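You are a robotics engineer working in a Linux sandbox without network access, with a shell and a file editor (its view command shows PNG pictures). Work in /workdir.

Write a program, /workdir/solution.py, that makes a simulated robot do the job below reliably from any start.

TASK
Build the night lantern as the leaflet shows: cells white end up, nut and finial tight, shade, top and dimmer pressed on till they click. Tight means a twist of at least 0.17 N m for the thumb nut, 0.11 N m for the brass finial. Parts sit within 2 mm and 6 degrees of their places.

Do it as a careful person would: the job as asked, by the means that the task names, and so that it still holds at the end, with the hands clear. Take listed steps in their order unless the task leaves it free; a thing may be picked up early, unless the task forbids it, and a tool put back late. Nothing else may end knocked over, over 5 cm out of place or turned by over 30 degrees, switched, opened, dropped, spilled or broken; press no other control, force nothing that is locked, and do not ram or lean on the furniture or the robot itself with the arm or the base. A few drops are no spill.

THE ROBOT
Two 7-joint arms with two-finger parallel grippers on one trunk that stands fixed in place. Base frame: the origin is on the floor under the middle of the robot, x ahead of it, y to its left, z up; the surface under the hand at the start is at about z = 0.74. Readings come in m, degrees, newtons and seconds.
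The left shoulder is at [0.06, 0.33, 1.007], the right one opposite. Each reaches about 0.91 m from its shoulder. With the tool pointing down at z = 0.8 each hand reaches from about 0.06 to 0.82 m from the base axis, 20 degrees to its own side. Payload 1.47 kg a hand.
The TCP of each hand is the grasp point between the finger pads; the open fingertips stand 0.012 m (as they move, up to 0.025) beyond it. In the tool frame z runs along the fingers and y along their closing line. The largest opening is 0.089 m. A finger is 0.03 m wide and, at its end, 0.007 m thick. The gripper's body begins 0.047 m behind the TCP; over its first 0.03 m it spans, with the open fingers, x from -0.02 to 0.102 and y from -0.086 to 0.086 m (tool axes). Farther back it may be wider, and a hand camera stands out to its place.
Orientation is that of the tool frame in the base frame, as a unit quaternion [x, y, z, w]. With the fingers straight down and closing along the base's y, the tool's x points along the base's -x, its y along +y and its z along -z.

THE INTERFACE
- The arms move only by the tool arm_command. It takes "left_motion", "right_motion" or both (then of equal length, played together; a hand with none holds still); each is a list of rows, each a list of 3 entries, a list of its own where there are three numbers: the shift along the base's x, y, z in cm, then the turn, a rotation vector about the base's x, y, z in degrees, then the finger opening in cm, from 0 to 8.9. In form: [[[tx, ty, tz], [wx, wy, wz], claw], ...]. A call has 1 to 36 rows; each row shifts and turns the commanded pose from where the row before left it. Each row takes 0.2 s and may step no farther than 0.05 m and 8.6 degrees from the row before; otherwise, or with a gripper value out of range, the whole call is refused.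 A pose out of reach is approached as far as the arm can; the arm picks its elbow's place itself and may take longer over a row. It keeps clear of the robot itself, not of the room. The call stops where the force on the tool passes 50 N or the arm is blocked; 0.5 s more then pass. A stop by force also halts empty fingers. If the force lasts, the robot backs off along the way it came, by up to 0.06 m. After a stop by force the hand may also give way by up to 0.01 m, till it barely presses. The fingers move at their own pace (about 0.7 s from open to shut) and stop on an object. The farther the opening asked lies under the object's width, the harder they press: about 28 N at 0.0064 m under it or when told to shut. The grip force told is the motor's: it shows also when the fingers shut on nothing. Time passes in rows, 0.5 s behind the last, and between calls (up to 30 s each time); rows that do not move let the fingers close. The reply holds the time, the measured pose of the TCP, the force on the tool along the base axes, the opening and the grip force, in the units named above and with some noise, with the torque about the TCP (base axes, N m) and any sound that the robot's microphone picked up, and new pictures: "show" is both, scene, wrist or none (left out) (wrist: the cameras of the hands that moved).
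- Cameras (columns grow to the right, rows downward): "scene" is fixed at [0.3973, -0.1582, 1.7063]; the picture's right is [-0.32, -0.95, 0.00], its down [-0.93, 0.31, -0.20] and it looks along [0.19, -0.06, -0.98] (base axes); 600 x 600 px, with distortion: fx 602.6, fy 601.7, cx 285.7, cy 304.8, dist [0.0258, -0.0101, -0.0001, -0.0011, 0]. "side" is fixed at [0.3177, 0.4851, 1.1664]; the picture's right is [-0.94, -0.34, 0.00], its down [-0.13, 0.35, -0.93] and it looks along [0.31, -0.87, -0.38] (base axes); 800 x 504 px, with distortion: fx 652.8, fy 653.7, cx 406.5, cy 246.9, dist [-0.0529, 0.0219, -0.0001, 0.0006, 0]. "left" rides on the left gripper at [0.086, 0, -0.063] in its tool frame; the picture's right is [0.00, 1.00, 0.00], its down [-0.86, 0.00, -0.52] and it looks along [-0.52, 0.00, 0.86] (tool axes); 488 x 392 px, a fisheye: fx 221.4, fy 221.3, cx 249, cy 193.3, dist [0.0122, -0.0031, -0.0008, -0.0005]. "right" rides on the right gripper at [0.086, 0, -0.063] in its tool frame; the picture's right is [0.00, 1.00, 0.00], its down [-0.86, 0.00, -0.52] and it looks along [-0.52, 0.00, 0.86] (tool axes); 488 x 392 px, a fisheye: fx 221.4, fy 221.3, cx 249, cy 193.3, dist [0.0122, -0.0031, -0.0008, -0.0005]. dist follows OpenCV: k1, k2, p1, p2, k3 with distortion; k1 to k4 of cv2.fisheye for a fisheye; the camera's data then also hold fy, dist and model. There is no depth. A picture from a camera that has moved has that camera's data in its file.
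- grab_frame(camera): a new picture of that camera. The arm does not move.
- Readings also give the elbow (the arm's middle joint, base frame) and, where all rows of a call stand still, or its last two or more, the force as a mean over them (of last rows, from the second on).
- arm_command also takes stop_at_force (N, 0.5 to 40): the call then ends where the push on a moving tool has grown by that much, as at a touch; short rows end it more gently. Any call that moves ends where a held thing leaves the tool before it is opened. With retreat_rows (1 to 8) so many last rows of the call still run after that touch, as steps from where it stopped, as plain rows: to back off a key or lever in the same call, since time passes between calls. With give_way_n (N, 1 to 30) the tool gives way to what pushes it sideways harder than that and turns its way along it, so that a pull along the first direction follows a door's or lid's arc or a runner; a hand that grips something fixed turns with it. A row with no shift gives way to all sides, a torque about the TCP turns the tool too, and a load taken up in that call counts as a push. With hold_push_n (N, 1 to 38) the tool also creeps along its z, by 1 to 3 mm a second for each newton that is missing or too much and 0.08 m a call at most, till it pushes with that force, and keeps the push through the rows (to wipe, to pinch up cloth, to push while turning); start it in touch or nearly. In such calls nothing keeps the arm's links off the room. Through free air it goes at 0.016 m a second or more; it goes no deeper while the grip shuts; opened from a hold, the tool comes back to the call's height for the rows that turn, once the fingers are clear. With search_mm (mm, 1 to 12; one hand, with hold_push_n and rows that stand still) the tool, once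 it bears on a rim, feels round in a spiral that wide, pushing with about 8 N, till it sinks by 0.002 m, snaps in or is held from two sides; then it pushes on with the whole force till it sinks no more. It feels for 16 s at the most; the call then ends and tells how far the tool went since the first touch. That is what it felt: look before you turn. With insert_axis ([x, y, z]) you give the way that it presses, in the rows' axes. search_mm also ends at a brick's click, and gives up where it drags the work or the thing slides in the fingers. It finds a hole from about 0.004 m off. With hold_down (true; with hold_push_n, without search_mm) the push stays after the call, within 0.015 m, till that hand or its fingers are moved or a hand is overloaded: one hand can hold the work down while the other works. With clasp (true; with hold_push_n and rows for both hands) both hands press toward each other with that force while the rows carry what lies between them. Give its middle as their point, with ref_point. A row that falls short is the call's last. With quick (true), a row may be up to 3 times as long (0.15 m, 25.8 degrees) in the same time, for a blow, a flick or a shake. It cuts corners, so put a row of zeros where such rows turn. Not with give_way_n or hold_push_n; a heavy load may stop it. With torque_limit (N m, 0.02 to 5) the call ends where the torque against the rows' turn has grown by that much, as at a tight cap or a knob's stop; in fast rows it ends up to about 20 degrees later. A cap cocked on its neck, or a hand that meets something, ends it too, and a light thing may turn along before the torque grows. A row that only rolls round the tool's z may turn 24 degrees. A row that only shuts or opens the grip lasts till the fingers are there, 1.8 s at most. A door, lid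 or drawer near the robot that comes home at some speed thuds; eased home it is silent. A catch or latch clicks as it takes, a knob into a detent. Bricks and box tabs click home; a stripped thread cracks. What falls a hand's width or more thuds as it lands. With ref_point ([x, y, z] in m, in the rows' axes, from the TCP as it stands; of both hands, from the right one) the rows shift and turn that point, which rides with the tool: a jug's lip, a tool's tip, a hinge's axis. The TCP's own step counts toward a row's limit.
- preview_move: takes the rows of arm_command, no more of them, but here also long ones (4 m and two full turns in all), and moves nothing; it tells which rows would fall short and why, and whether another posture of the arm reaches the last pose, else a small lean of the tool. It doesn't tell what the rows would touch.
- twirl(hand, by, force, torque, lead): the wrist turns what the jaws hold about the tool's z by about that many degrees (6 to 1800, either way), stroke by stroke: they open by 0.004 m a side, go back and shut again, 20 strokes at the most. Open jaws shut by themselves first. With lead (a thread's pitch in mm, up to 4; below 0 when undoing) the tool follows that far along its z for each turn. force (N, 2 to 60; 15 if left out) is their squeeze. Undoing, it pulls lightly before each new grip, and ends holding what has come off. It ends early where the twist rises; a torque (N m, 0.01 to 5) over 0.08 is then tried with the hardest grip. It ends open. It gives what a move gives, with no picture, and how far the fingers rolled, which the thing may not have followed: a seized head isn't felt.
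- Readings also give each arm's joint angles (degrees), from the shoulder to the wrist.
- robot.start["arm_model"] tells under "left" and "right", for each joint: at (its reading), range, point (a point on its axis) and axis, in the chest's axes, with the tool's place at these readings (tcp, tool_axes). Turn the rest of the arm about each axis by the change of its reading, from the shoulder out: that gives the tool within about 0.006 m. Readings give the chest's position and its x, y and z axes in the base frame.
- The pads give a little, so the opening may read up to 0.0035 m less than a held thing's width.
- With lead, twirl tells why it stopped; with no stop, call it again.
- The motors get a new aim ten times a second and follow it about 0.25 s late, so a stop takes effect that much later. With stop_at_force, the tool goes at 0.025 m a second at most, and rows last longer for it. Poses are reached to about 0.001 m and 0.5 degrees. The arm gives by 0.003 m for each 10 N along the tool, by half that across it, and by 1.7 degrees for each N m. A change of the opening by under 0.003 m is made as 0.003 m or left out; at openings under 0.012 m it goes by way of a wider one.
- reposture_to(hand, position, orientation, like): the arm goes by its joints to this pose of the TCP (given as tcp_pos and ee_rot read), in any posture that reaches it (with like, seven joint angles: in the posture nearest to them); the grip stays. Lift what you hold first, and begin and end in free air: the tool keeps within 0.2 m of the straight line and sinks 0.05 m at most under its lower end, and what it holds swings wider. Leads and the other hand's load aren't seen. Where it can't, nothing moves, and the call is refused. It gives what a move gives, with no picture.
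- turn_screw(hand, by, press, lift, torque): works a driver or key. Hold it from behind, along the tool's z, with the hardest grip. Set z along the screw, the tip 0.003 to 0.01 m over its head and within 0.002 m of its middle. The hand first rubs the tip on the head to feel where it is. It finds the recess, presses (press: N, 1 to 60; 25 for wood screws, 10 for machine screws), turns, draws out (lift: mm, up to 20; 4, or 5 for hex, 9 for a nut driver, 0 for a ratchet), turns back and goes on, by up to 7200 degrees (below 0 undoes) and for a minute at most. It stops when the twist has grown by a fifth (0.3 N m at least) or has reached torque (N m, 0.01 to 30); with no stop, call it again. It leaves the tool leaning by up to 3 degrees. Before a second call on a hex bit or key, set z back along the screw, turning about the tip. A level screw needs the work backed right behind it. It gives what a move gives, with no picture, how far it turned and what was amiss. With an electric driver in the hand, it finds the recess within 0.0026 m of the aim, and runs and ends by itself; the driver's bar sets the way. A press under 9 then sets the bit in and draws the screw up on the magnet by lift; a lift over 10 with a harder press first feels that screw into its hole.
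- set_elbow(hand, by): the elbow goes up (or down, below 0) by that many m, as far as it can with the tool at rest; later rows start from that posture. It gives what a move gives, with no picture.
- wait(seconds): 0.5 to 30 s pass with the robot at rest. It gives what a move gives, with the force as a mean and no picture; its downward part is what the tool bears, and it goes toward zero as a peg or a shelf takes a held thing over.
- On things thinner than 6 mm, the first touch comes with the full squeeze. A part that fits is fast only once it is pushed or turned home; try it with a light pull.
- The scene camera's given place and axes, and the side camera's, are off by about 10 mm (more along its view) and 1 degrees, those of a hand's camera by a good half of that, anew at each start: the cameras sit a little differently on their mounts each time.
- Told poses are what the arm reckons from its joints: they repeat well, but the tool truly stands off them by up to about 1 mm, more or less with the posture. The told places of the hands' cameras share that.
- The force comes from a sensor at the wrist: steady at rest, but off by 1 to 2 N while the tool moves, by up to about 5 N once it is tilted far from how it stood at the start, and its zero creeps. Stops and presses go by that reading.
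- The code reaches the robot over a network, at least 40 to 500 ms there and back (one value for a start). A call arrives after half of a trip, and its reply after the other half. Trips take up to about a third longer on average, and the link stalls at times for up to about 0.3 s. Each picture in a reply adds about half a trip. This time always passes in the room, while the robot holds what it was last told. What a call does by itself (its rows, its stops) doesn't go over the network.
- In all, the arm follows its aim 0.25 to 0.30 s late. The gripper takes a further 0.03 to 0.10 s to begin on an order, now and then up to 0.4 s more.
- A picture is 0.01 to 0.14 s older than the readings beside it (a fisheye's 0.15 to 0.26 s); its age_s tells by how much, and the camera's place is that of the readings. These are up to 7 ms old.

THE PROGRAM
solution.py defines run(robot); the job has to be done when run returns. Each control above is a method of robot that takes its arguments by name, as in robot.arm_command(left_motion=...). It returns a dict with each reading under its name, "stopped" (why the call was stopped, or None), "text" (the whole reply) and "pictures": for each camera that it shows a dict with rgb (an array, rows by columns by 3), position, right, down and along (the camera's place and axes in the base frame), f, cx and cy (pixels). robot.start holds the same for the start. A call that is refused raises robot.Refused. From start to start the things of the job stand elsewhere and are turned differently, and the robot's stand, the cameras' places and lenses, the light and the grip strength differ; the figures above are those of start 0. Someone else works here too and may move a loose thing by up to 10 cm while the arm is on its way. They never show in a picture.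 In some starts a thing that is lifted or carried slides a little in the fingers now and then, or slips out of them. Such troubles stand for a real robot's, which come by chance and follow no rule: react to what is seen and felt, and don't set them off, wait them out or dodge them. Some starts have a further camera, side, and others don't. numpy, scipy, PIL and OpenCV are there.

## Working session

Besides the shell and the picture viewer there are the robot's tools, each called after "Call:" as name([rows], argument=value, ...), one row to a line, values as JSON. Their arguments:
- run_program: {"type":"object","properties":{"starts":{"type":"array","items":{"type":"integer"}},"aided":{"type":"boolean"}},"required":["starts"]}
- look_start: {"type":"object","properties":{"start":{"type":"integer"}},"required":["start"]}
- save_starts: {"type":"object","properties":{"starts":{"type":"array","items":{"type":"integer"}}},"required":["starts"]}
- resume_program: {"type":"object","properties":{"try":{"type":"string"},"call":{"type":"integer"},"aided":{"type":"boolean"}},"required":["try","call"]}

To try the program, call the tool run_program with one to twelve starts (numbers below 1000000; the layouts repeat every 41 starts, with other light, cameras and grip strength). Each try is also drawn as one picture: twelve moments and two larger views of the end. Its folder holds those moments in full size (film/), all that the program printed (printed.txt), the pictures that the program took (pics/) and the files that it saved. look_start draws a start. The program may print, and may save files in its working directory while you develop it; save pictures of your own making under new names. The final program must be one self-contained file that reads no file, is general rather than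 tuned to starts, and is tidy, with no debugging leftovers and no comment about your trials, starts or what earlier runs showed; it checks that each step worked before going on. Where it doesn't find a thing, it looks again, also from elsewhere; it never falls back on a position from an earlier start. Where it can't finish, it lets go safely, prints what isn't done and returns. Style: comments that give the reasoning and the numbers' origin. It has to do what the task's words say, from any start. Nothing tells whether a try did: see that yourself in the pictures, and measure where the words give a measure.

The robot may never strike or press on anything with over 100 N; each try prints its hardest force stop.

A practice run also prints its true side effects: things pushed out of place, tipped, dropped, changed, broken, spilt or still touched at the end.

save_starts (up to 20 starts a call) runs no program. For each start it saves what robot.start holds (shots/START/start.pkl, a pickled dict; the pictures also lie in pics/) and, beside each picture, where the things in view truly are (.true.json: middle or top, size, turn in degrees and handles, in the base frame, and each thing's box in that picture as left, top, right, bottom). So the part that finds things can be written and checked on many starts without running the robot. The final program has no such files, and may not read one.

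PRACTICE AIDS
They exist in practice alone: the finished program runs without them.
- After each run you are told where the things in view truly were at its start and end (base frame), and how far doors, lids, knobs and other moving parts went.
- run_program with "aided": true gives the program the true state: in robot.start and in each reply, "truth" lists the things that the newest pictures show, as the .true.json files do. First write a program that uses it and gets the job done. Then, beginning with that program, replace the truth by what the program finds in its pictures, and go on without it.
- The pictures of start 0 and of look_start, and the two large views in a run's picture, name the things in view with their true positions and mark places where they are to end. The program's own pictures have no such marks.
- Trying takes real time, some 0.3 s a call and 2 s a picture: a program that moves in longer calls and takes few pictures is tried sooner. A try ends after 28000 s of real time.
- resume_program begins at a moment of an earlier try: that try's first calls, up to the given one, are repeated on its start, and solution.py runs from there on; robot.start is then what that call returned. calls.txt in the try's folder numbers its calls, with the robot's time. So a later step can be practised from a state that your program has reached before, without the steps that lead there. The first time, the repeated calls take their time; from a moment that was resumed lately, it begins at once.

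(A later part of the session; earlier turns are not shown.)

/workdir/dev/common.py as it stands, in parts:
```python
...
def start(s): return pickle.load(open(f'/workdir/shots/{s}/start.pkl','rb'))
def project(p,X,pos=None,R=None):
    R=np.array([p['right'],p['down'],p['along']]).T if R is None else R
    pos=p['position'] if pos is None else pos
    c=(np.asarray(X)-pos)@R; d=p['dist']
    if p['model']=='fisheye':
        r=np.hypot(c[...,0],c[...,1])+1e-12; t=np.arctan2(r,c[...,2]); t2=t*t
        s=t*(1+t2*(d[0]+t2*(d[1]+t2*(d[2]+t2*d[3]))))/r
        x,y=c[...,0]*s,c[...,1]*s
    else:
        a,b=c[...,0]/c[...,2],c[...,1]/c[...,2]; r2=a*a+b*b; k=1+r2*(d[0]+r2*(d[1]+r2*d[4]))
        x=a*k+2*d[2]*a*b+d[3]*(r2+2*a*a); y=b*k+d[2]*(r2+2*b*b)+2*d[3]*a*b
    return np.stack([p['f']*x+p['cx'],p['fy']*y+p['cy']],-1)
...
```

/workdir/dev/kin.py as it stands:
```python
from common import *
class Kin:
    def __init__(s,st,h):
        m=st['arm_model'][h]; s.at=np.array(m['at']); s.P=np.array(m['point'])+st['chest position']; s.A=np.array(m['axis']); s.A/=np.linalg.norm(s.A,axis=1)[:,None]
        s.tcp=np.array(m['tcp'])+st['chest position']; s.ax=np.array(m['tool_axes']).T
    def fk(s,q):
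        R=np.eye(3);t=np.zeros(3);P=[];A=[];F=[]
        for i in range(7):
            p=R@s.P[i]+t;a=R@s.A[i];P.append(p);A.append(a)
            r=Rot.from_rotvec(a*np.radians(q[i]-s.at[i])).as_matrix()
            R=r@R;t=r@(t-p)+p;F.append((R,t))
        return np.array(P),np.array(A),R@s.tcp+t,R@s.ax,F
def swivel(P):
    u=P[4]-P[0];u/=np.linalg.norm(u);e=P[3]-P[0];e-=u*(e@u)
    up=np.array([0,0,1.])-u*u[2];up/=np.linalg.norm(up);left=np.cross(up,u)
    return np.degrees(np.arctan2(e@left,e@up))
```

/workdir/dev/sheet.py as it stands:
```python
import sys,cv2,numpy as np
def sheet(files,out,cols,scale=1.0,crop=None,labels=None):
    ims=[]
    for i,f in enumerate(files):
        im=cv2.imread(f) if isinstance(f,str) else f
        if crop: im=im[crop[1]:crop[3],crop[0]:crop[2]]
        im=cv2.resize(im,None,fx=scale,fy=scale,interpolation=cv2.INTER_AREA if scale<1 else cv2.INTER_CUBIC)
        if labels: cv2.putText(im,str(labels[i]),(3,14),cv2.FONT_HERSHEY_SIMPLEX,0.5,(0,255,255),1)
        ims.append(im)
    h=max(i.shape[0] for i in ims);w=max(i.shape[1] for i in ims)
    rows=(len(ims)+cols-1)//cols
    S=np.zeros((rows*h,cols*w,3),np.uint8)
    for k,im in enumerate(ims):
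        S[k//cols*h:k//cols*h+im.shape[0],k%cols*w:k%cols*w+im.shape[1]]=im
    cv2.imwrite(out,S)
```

View /workdir/view/a.png

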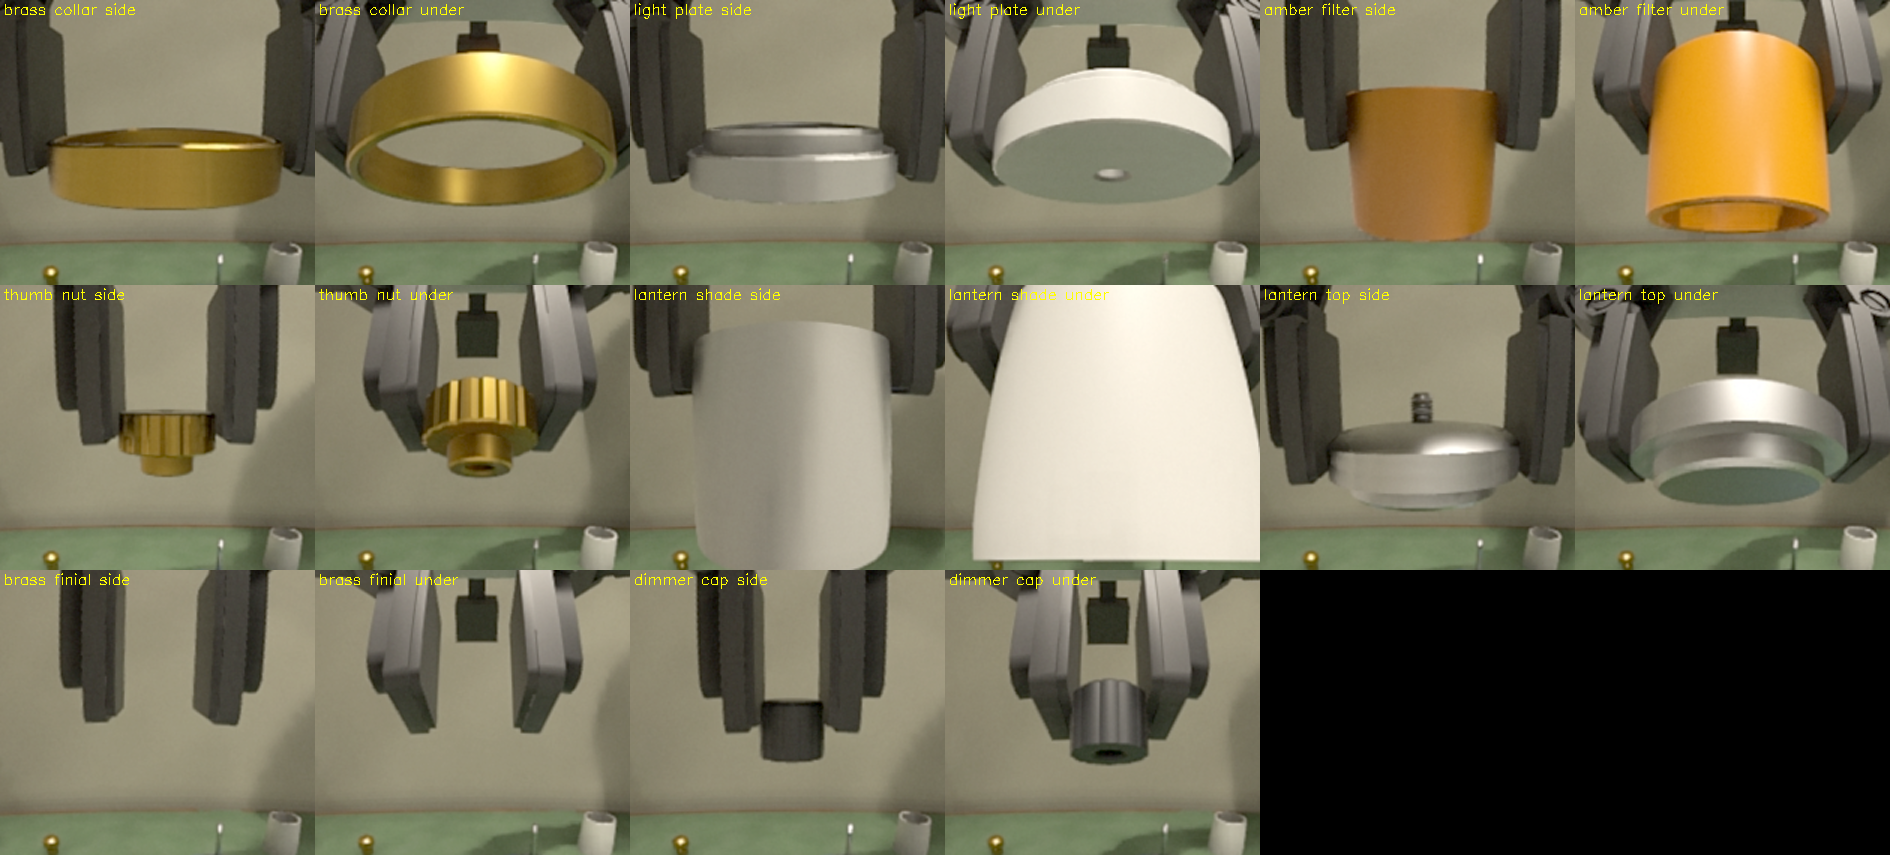

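```bash
cd /workdir; cat > dev/armfit.py <<'E'
from kin import *
np.set_printoptions(precision=3,suppress=True,linewidth=200)
def capsules(P,A,t,R,sg=1):
    # P: joint points, A: axes
    S,E,W=P[0],P[3],P[4]
    a2,a4,a6=A[1],A[3],A[5]
    return S,E,W,a2,a4,a6
if __name__=='__main__':
    K=Kin(start(16),'right')
    Rs=pickle.load(open(f'runs/006_start16/reads.pkl','rb'))
    for i in (69,92,93,94,103,104,49,84,35):
        P,A,t,R,F=K.fk(Rs[i]['right_joint angles'])
        print(i,'E',P[3],'a4',A[3],'W',P[4],'a6',A[5],'a5',A[4])
    ims=[]
    for s,cam in ((10,'scene'),(5,'scene'),(0,'side'),(1,'side'),(28,'scene'),(29,'scene')):
        d=start(s);p=d['pictures'][cam];im=p['rgb'][:,:,::-1].copy()
        for h in('left','right'):
            K=Kin(d,h);P,A,t,R,F=K.fk(d[h+'_joint angles'])
            if s==10: print(h,P,A)
            def ln(a,b,c):
                u=project(p,np.array([a,b])).astype(int); cv2.line(im,tuple(u[0]),tuple(u[1]),c,1)
            for a,b in ((0,2),(2,3),(3,4),(4,6)): ln(P[a],P[b],(0,0,255))
            ln(P[6],t,(0,0,255))
            for j in (1,3,5):
                ln(P[j],P[j]+A[j]*0.1,(0,255,0)); ln(P[j],P[j]-A[j]*0.1,(255,0,0))
        ims.append(im)
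    sheet(ims,'view/a.png',3,0.8)
E
python3 dev/armfit.py
```

```text
69 E [ 0.195 -0.39   1.265] a4 [-0.525  0.727  0.442] W [ 0.454 -0.162  1.197] a6 [-0.563  0.73   0.388] a5 [ 0.623  0.683 -0.382]
92 E [ 0.239 -0.369  1.242] a4 [-0.243  0.91   0.337] W [ 0.555 -0.25   1.147] a6 [-0.433  0.902  0.002] a5 [ 0.799  0.384 -0.462]
93 E [ 0.253 -0.369  1.23 ] a4 [-0.158  0.941  0.3  ] W [ 0.572 -0.279  1.116] a6 [-0.354  0.935 -0.008] a5 [ 0.802  0.299 -0.517]
94 E [ 0.267 -0.364  1.218] a4 [-0.094  0.965  0.246] W [ 0.584 -0.298  1.082] a6 [-0.283  0.959 -0.015] a5 [ 0.787  0.223 -0.575]
103 E [ 0.26  -0.371  1.224] a4 [-0.075  0.965  0.25 ] W [ 0.606 -0.333  1.182] a6 [-0.167  0.986  0.001] a5 [ 0.931  0.158 -0.33 ]
104 E [ 0.266 -0.362  1.219] a4 [-0.045  0.981  0.19 ] W [ 0.604 -0.329  1.13 ] a6 [-0.148  0.989 -0.006] a5 [ 0.88   0.129 -0.457]
49 E [ 0.26  -0.368  1.224] a4 [-0.197  0.919  0.342] W [ 0.516 -0.238  1.022] a6 [-0.566  0.825  0.003] a5 [ 0.566  0.391 -0.726]
84 E [ 0.194 -0.382  1.268] a4 [-0.497  0.766  0.408] W [ 0.453 -0.164  1.174] a6 [-0.474  0.765  0.436] a5 [ 0.618  0.642 -0.454]
35 E [ 0.327 -0.332  1.138] a4 [-0.22   0.861  0.459] W [ 0.634 -0.197  1.032] a6 [-0.51  0.86 -0.  ] a5 [ 0.755  0.448 -0.478]
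left [[0.06  0.33  1.007]
 [0.06  0.33  1.007]
 [0.081 0.32  1.299]
 [0.123 0.288 1.295]
 [0.402 0.075 1.292]
 [0.402 0.075 1.292]
 [0.462 0.029 1.195]] [[ 0.     0.    -1.   ]
 [ 0.424  0.906  0.   ]
 [-0.073  0.034 -0.997]
 [ 0.607  0.795 -0.017]
 [-0.771  0.594  0.23 ]
 [ 0.61   0.792 -0.   ]
 [-0.     0.     1.   ]]
right [[ 0.06  -0.33   1.007]
 [ 0.06  -0.33   1.007]
 [-0.014 -0.165  1.237]
 [ 0.035 -0.168  1.256]
 [ 0.37  -0.274  1.25 ]
 [ 0.37  -0.274  1.25 ]
 [ 0.439 -0.304  1.153]] [[ 0.     0.     1.   ]
 [ 0.911  0.411  0.   ]
 [-0.254  0.564  0.786]
 [ 0.25   0.823 -0.51 ]
 [ 0.894 -0.399 -0.206]
 [ 0.408  0.913  0.   ]
 [-0.002  0.001 -1.   ]]
```

View /workdir/view/a.png

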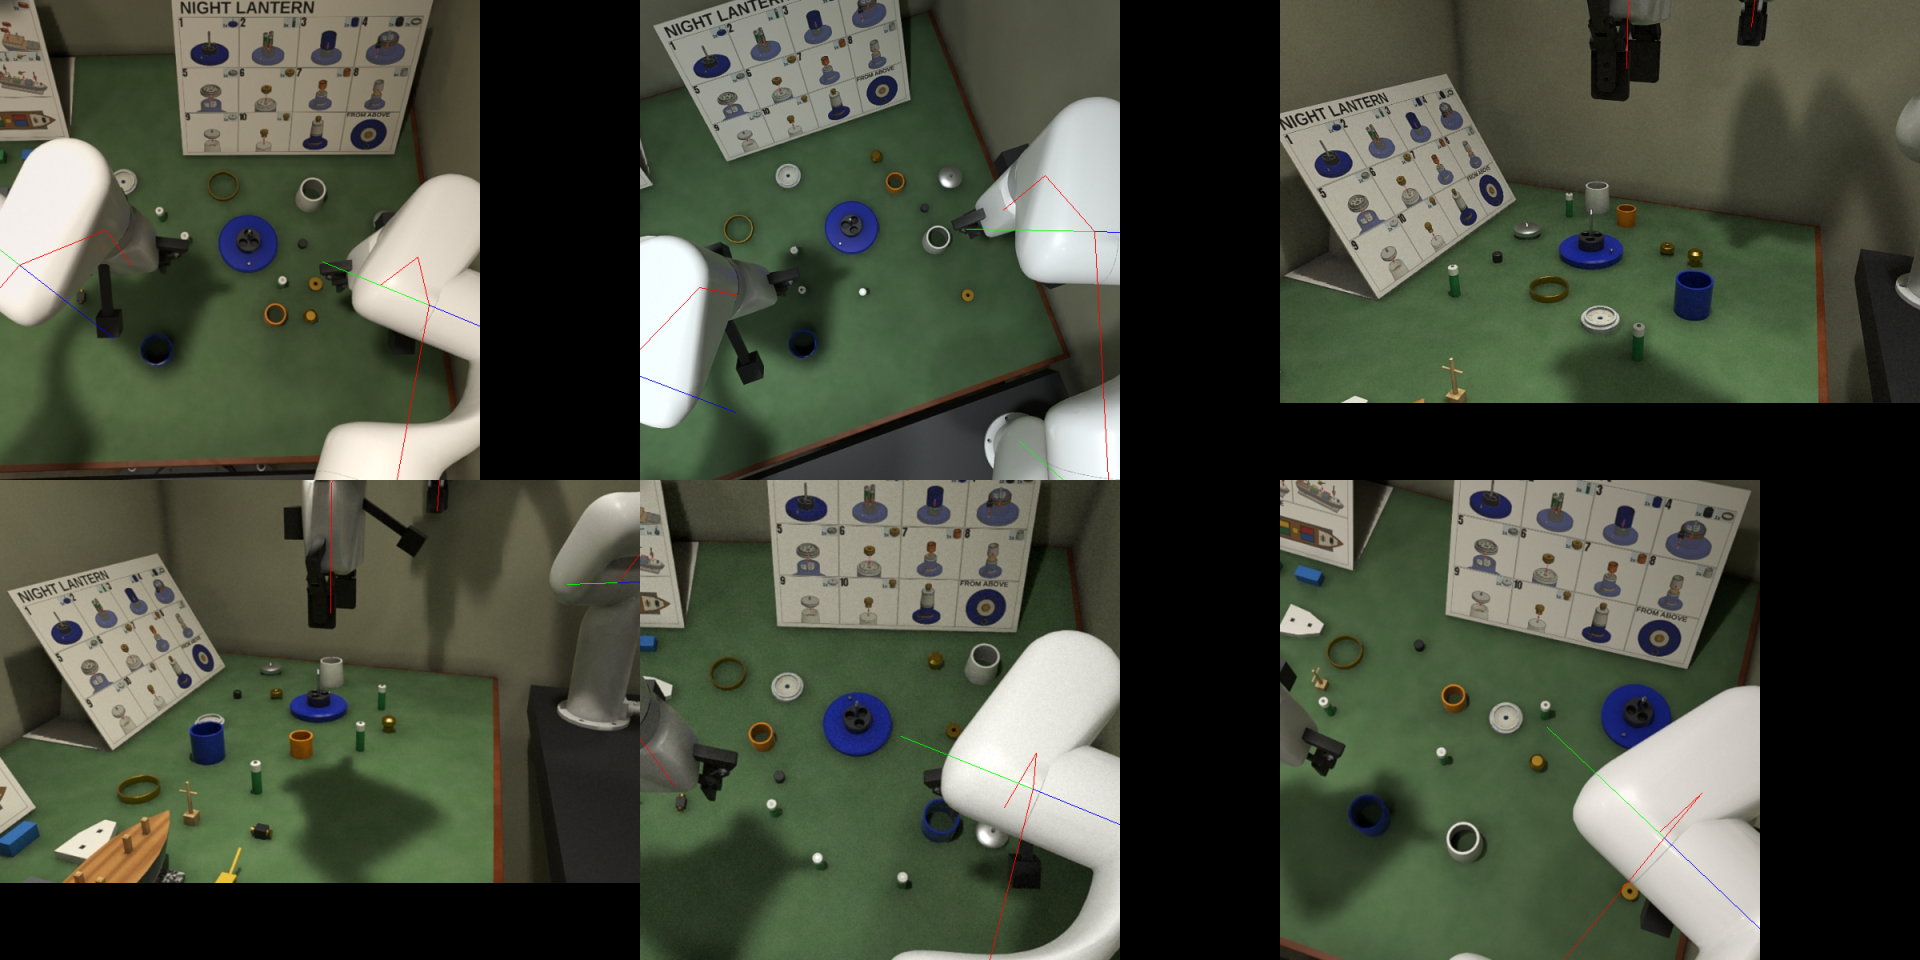

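```bash
cd /workdir; cat > dev/drift.py <<'E'
from kin import *
np.set_printoptions(precision=3,suppress=True,linewidth=200)
def follow(K,q,p1,R1,W=np.ones(7),n=30):
    q=np.array(q,float);P,A,p0,R0,_=K.fk(q)
    w=Rot.from_matrix(R1@R0.T).as_rotvec()
    for k in list(range(1,n+1))+[n,n]:
        p=p0+(p1-p0)*k/n;R=Rot.from_rotvec(w*k/n).as_matrix()@R0
        P,A,t,Rr,_=K.fk(q)
        J=np.vstack([np.cross(A,t-P).T,A.T])*W
        e=np.r_[p-t,Rot.from_matrix(R@Rr.T).as_rotvec()]
        q+=np.degrees(W*(J.T@np.linalg.solve(J@J.T+1e-6*np.eye(6),e)))
    return q
if __name__=='__main__':
  K=Kin(start(16),'right')
  Rs=pickle.load(open(f'runs/006_start16/reads.pkl','rb'))
  prs=[(start(16),Rs[0])]+list(zip(Rs[:-1],Rs[1:]))
  L=pickle.load(open(f'runs/004_start19/log.pkl','rb'))
  prs=prs[:70]+[(a['read'],b['read']) for a,b in zip(L[:6],L[1:7])]
  for a,b in prs:
    if np.abs(np.array(a['right_joint angles'])-b['right_joint angles']).max()<14: continue
    q=follow(K,a['right_joint angles'],np.array(b['right_tcp_pos']),Rot.from_quat(b['right_ee_rot']).as_matrix())
    print('%.0f -> %.0f pred %.0f'%(swivel(K.fk(a['right_joint angles'])[0]),swivel(K.fk(b['right_joint angles'])[0]),swivel(K.fk(q)[0])),np.array(b['right_joint angles']).round(),(q-b['right_joint angles']).round())
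E
python3 dev/drift.py
```

```text
37 -> -14 pred -14 [-43.  14.  63. 107. -14.  67. 115.] [ 0. -0. -0.  0.  0. -0. -0.]
-14 -> -22 pred -22 [ -1.  24.  62. 112. -25.  59. 163.] [-0.  0.  0. -0. -0. -0. -0.]
-22 -> -23 pred -26 [ 12.  33.  46. 116. -34.  45. 169.] [-3.  2.  4. -0. -4.  2.  2.]
-21 -> -12 pred -12 [  6.  13.  54. 106. -12.  66. 154.] [-1.  0.  1. -0. -1.  0.  0.]
-12 -> -18 pred -18 [ -3.  23.  47.  92. -17.  72. 136.] [ 0. -0. -0. -0.  0. -0. -0.]
-18 -> -14 pred -13 [-30.  14.  61. 112.  19.  47. 107.] [ 1. -1. -2. -0.  1.  0. -1.]
-14 -> -18 pred -19 [ -3.  23.  47.  92. -18.  72. 136.] [-1.  0.  1. -0. -1.  0.  0.]
-18 -> -12 pred -12 [  5.  13.  55. 106. -12.  66. 154.] [ 0.  0. -0. -0. -0.  0.  0.]
-12 -> -21 pred -21 [ 15.  33.  42. 117. -33.  43. 168.] [ 1. -0. -1. -0.  1. -0. -0.]
-21 -> -16 pred -16 [  7.  19.  53. 113. -18.  57. 158.] [-0.  0.  0. -0. -0. -0.  0.]
-16 -> -23 pred -24 [  4.  35.  42.  89. -24.  66. 140.] [-1.  0.  1. -0. -1.  0.  0.]
-25 -> -23 pred -24 [  4.  32.  44.  82. -22.  75. 138.] [-1.  0.  1. -0. -1.  0.  0.]
-18 -> -14 pred -13 [-31.  15.  62. 113.  19.  47. 107.] [ 3. -1. -3. -0.  2.  0. -1.]
-14 -> -18 pred -19 [ -4.  23.  47.  92. -18.  72. 136.] [-1.  0.  1.  0. -0. -0.  0.]
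-23 -> -25 pred -25 [  5.  45.  37.  95. -33.  52. 146.] [ 1. -0. -1.  0.  1. -0. -0.]
-25 -> -24 pred -24 [  2.  35.  44.  90. -26.  66. 141.] [ 0. -0. -0.  0.  0. -0. -0.]
-24 -> -27 pred -28 [ -6.  48.  37.  66. -27.  74. 118.] [-0.  0.  1. -0. -1.  0.  0.]
-27 -> -28 pred -28 [ -4.  47.  37.  54. -27.  85. 116.] [ 0. -0. -0. -0.  0. -0. -0.]
-28 -> -18 pred -19 [ -4.  23.  48.  91. -18.  74. 136.] [ 0.  0.  0.  0. -0. -0. -0.]
-19 -> -13 pred -13 [-30.  14.  61. 111.  19.  49. 108.] [ 1. -0. -1.  0.  1.  0. -0.]
-13 -> -18 pred -19 [ -4.  22.  48.  92. -17.  73. 136.] [-1.  0.  1.  0. -0. -0.  0.]
-18 -> -28 pred -28 [ -4.  47.  37.  55. -26.  85. 116.] [-0.  0.  0. -0. -0.  0.  0.]
-28 -> -27 pred -27 [ -6.  55.  34.  72. -30.  62. 120.] [-0. -0.  0.  0. -0. -0.  0.]
-27 -> -16 pred -16 [-26.  22.  45. 107. -18.  58. 117.] [ 1. -0. -1.  0.  0. -0. -0.]
-20 -> -14 pred -14 [-27.  18.  47. 100. -14.  68. 114.] [-0.  0.  0. -0. -0. -0.  0.]
-14 -> -21 pred -21 [ -6.  24.  51.  91. -19.  74. 138.] [ 1.  0. -1. -0.  0.  0. -0.]
-21 -> -17 pred -16 [-36.  17.  68. 112.  14.  47. 110.] [ 1. -1. -1. -0.  1.  0. -1.]
-17 -> -20 pred -21 [ -6.  24.  51.  92. -19.  73. 137.] [-1.  0.  1.  0. -1.  0.  0.]
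-20 -> -13 pred -14 [-27.  17.  48. 102. -13.  67. 114.] [-0.  0.  0. -0. -0.  0.  0.]
-13 -> -20 pred -19 [-21.  34.  39. 112. -30.  44. 125.] [ 1. -1. -1.  0.  1. -0. -1.]
-20 -> -16 pred -16 [-27.  22.  47. 108. -18.  58. 118.] [-0. -0.  0.  0. -0.  0.  0.]
-16 -> 21 pred 22 [-32. -38.  29. 158.  21.  58.  70.] [-1. -0.  1. -0.  1.  0. -1.]
21 -> 15 pred 15 [-33. -25.  35. 164.  22.  39.  71.] [-0. -0.  0. -0.  0.  0. -0.]
12 -> 24 pred 24 [-33. -43.  25. 149.  18.  72.  70.] [ 1.  0. -0.  0. -0. -0.  0.]
24 -> -28 pred -29 [-12.  29.  61.  89. -25.  78. 141.] [-0.  1.  1. -0. -1.  0.  0.]
-28 -> -29 pred -29 [-44.  27.  81. 111.  -4.  48. 124.] [-0.  0.  0.  0. -1. -0.  0.]
45 -> 44 pred 43 [-113.  -44.  110.   90.   30.   86.  129.] [-0.  1.  1.  0. -1. -0.  0.]
44 -> 22 pred 23 [-121.  -26.  123.  108.   40.   66.   64.] [ 0. -0. -0.  0.  0.  0. -0.]
22 -> 16 pred 16 [-93. -16. 109. 124.   0.  38.  48.] [ 1. -0. -1. -0.  1.  0. -1.]
16 -> 16 pred 16 [-124.  -22.  134.  111.   19.   54.  -19.] [-0.  0.  0.  0. -0. -0.  0.]
16 -> 17 pred 16 [-126.  -24.  138.   94.    3.   76.  -58.] [-1.  0.  1. -0. -1.  0.  1.]
17 -> 10 pred 10 [-140.  -18.  147.  108.   23.   60. -113.] [-1.  0.  1.  0. -0. -0.  0.]
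```

```bash
cd /workdir; cat > dev/side.py <<'E'
from common import *
def tip(w): return 0.012+np.sqrt(0.055**2-(0.035465-(0.0889-w)/2)**2)-0.04204
def rect(p,X,half=0.036,size=576):
    "picture laid on the upright plane through X that faces the camera"
    a=X-p['position']; a[2]=0; D=np.linalg.norm(a); a/=D; r=np.cross(a,[0,0,1.])
    g=np.linspace(-half,half,size)
    P=X+g[None,:,None]*r+g[:,None,None]*np.array([0,0,-1.])
    uv=project(p,P).astype(np.float32)
    im=cv2.remap(p['rgb'],uv[...,0],uv[...,1],cv2.INTER_CUBIC)
    im=(np.clip(im/255.,0,1)**0.6*255).astype(np.uint8)[:,:,::-1].copy()
    return im,D
if __name__=='__main__':
    ims=[]
    for run in ('005','006'):
      L=pickle.load(open(f'runs/{run}_start16/log.pkl','rb'))
      for l in L:
        if 'side' not in l['tag']: continue
        n=l['tag']
        if run=='005' and not any(k in n for k in('foot','finial')): continue
        if run=='006' and any(k in n for k in('finial','filter','collar','cap')): continue
        X=np.array(l['read']['right_tcp_pos'])-[0,0,0.022]
        half=0.064 if 'foot' in n else 0.032
        if 'shade' in n: X[2]-=0.015
        im,D=rect(l['pic'],X,half,640)
        for k in range(0,640,50):
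            for j in range(0,640,50): cv2.circle(im,(k+20,j+20),1,(0,0,255),-1)
        cv2.putText(im,'%s D%.1f camz %.1f'%(n,D*1000,(l['pic']['position'][2]-X[2])*1000),(3,14),0,0.5,(0,255,255),1); ims.append(im)
    sheet(ims,'view/a.png',3)
E
python3 dev/side.py
```

```text
(no output)
```

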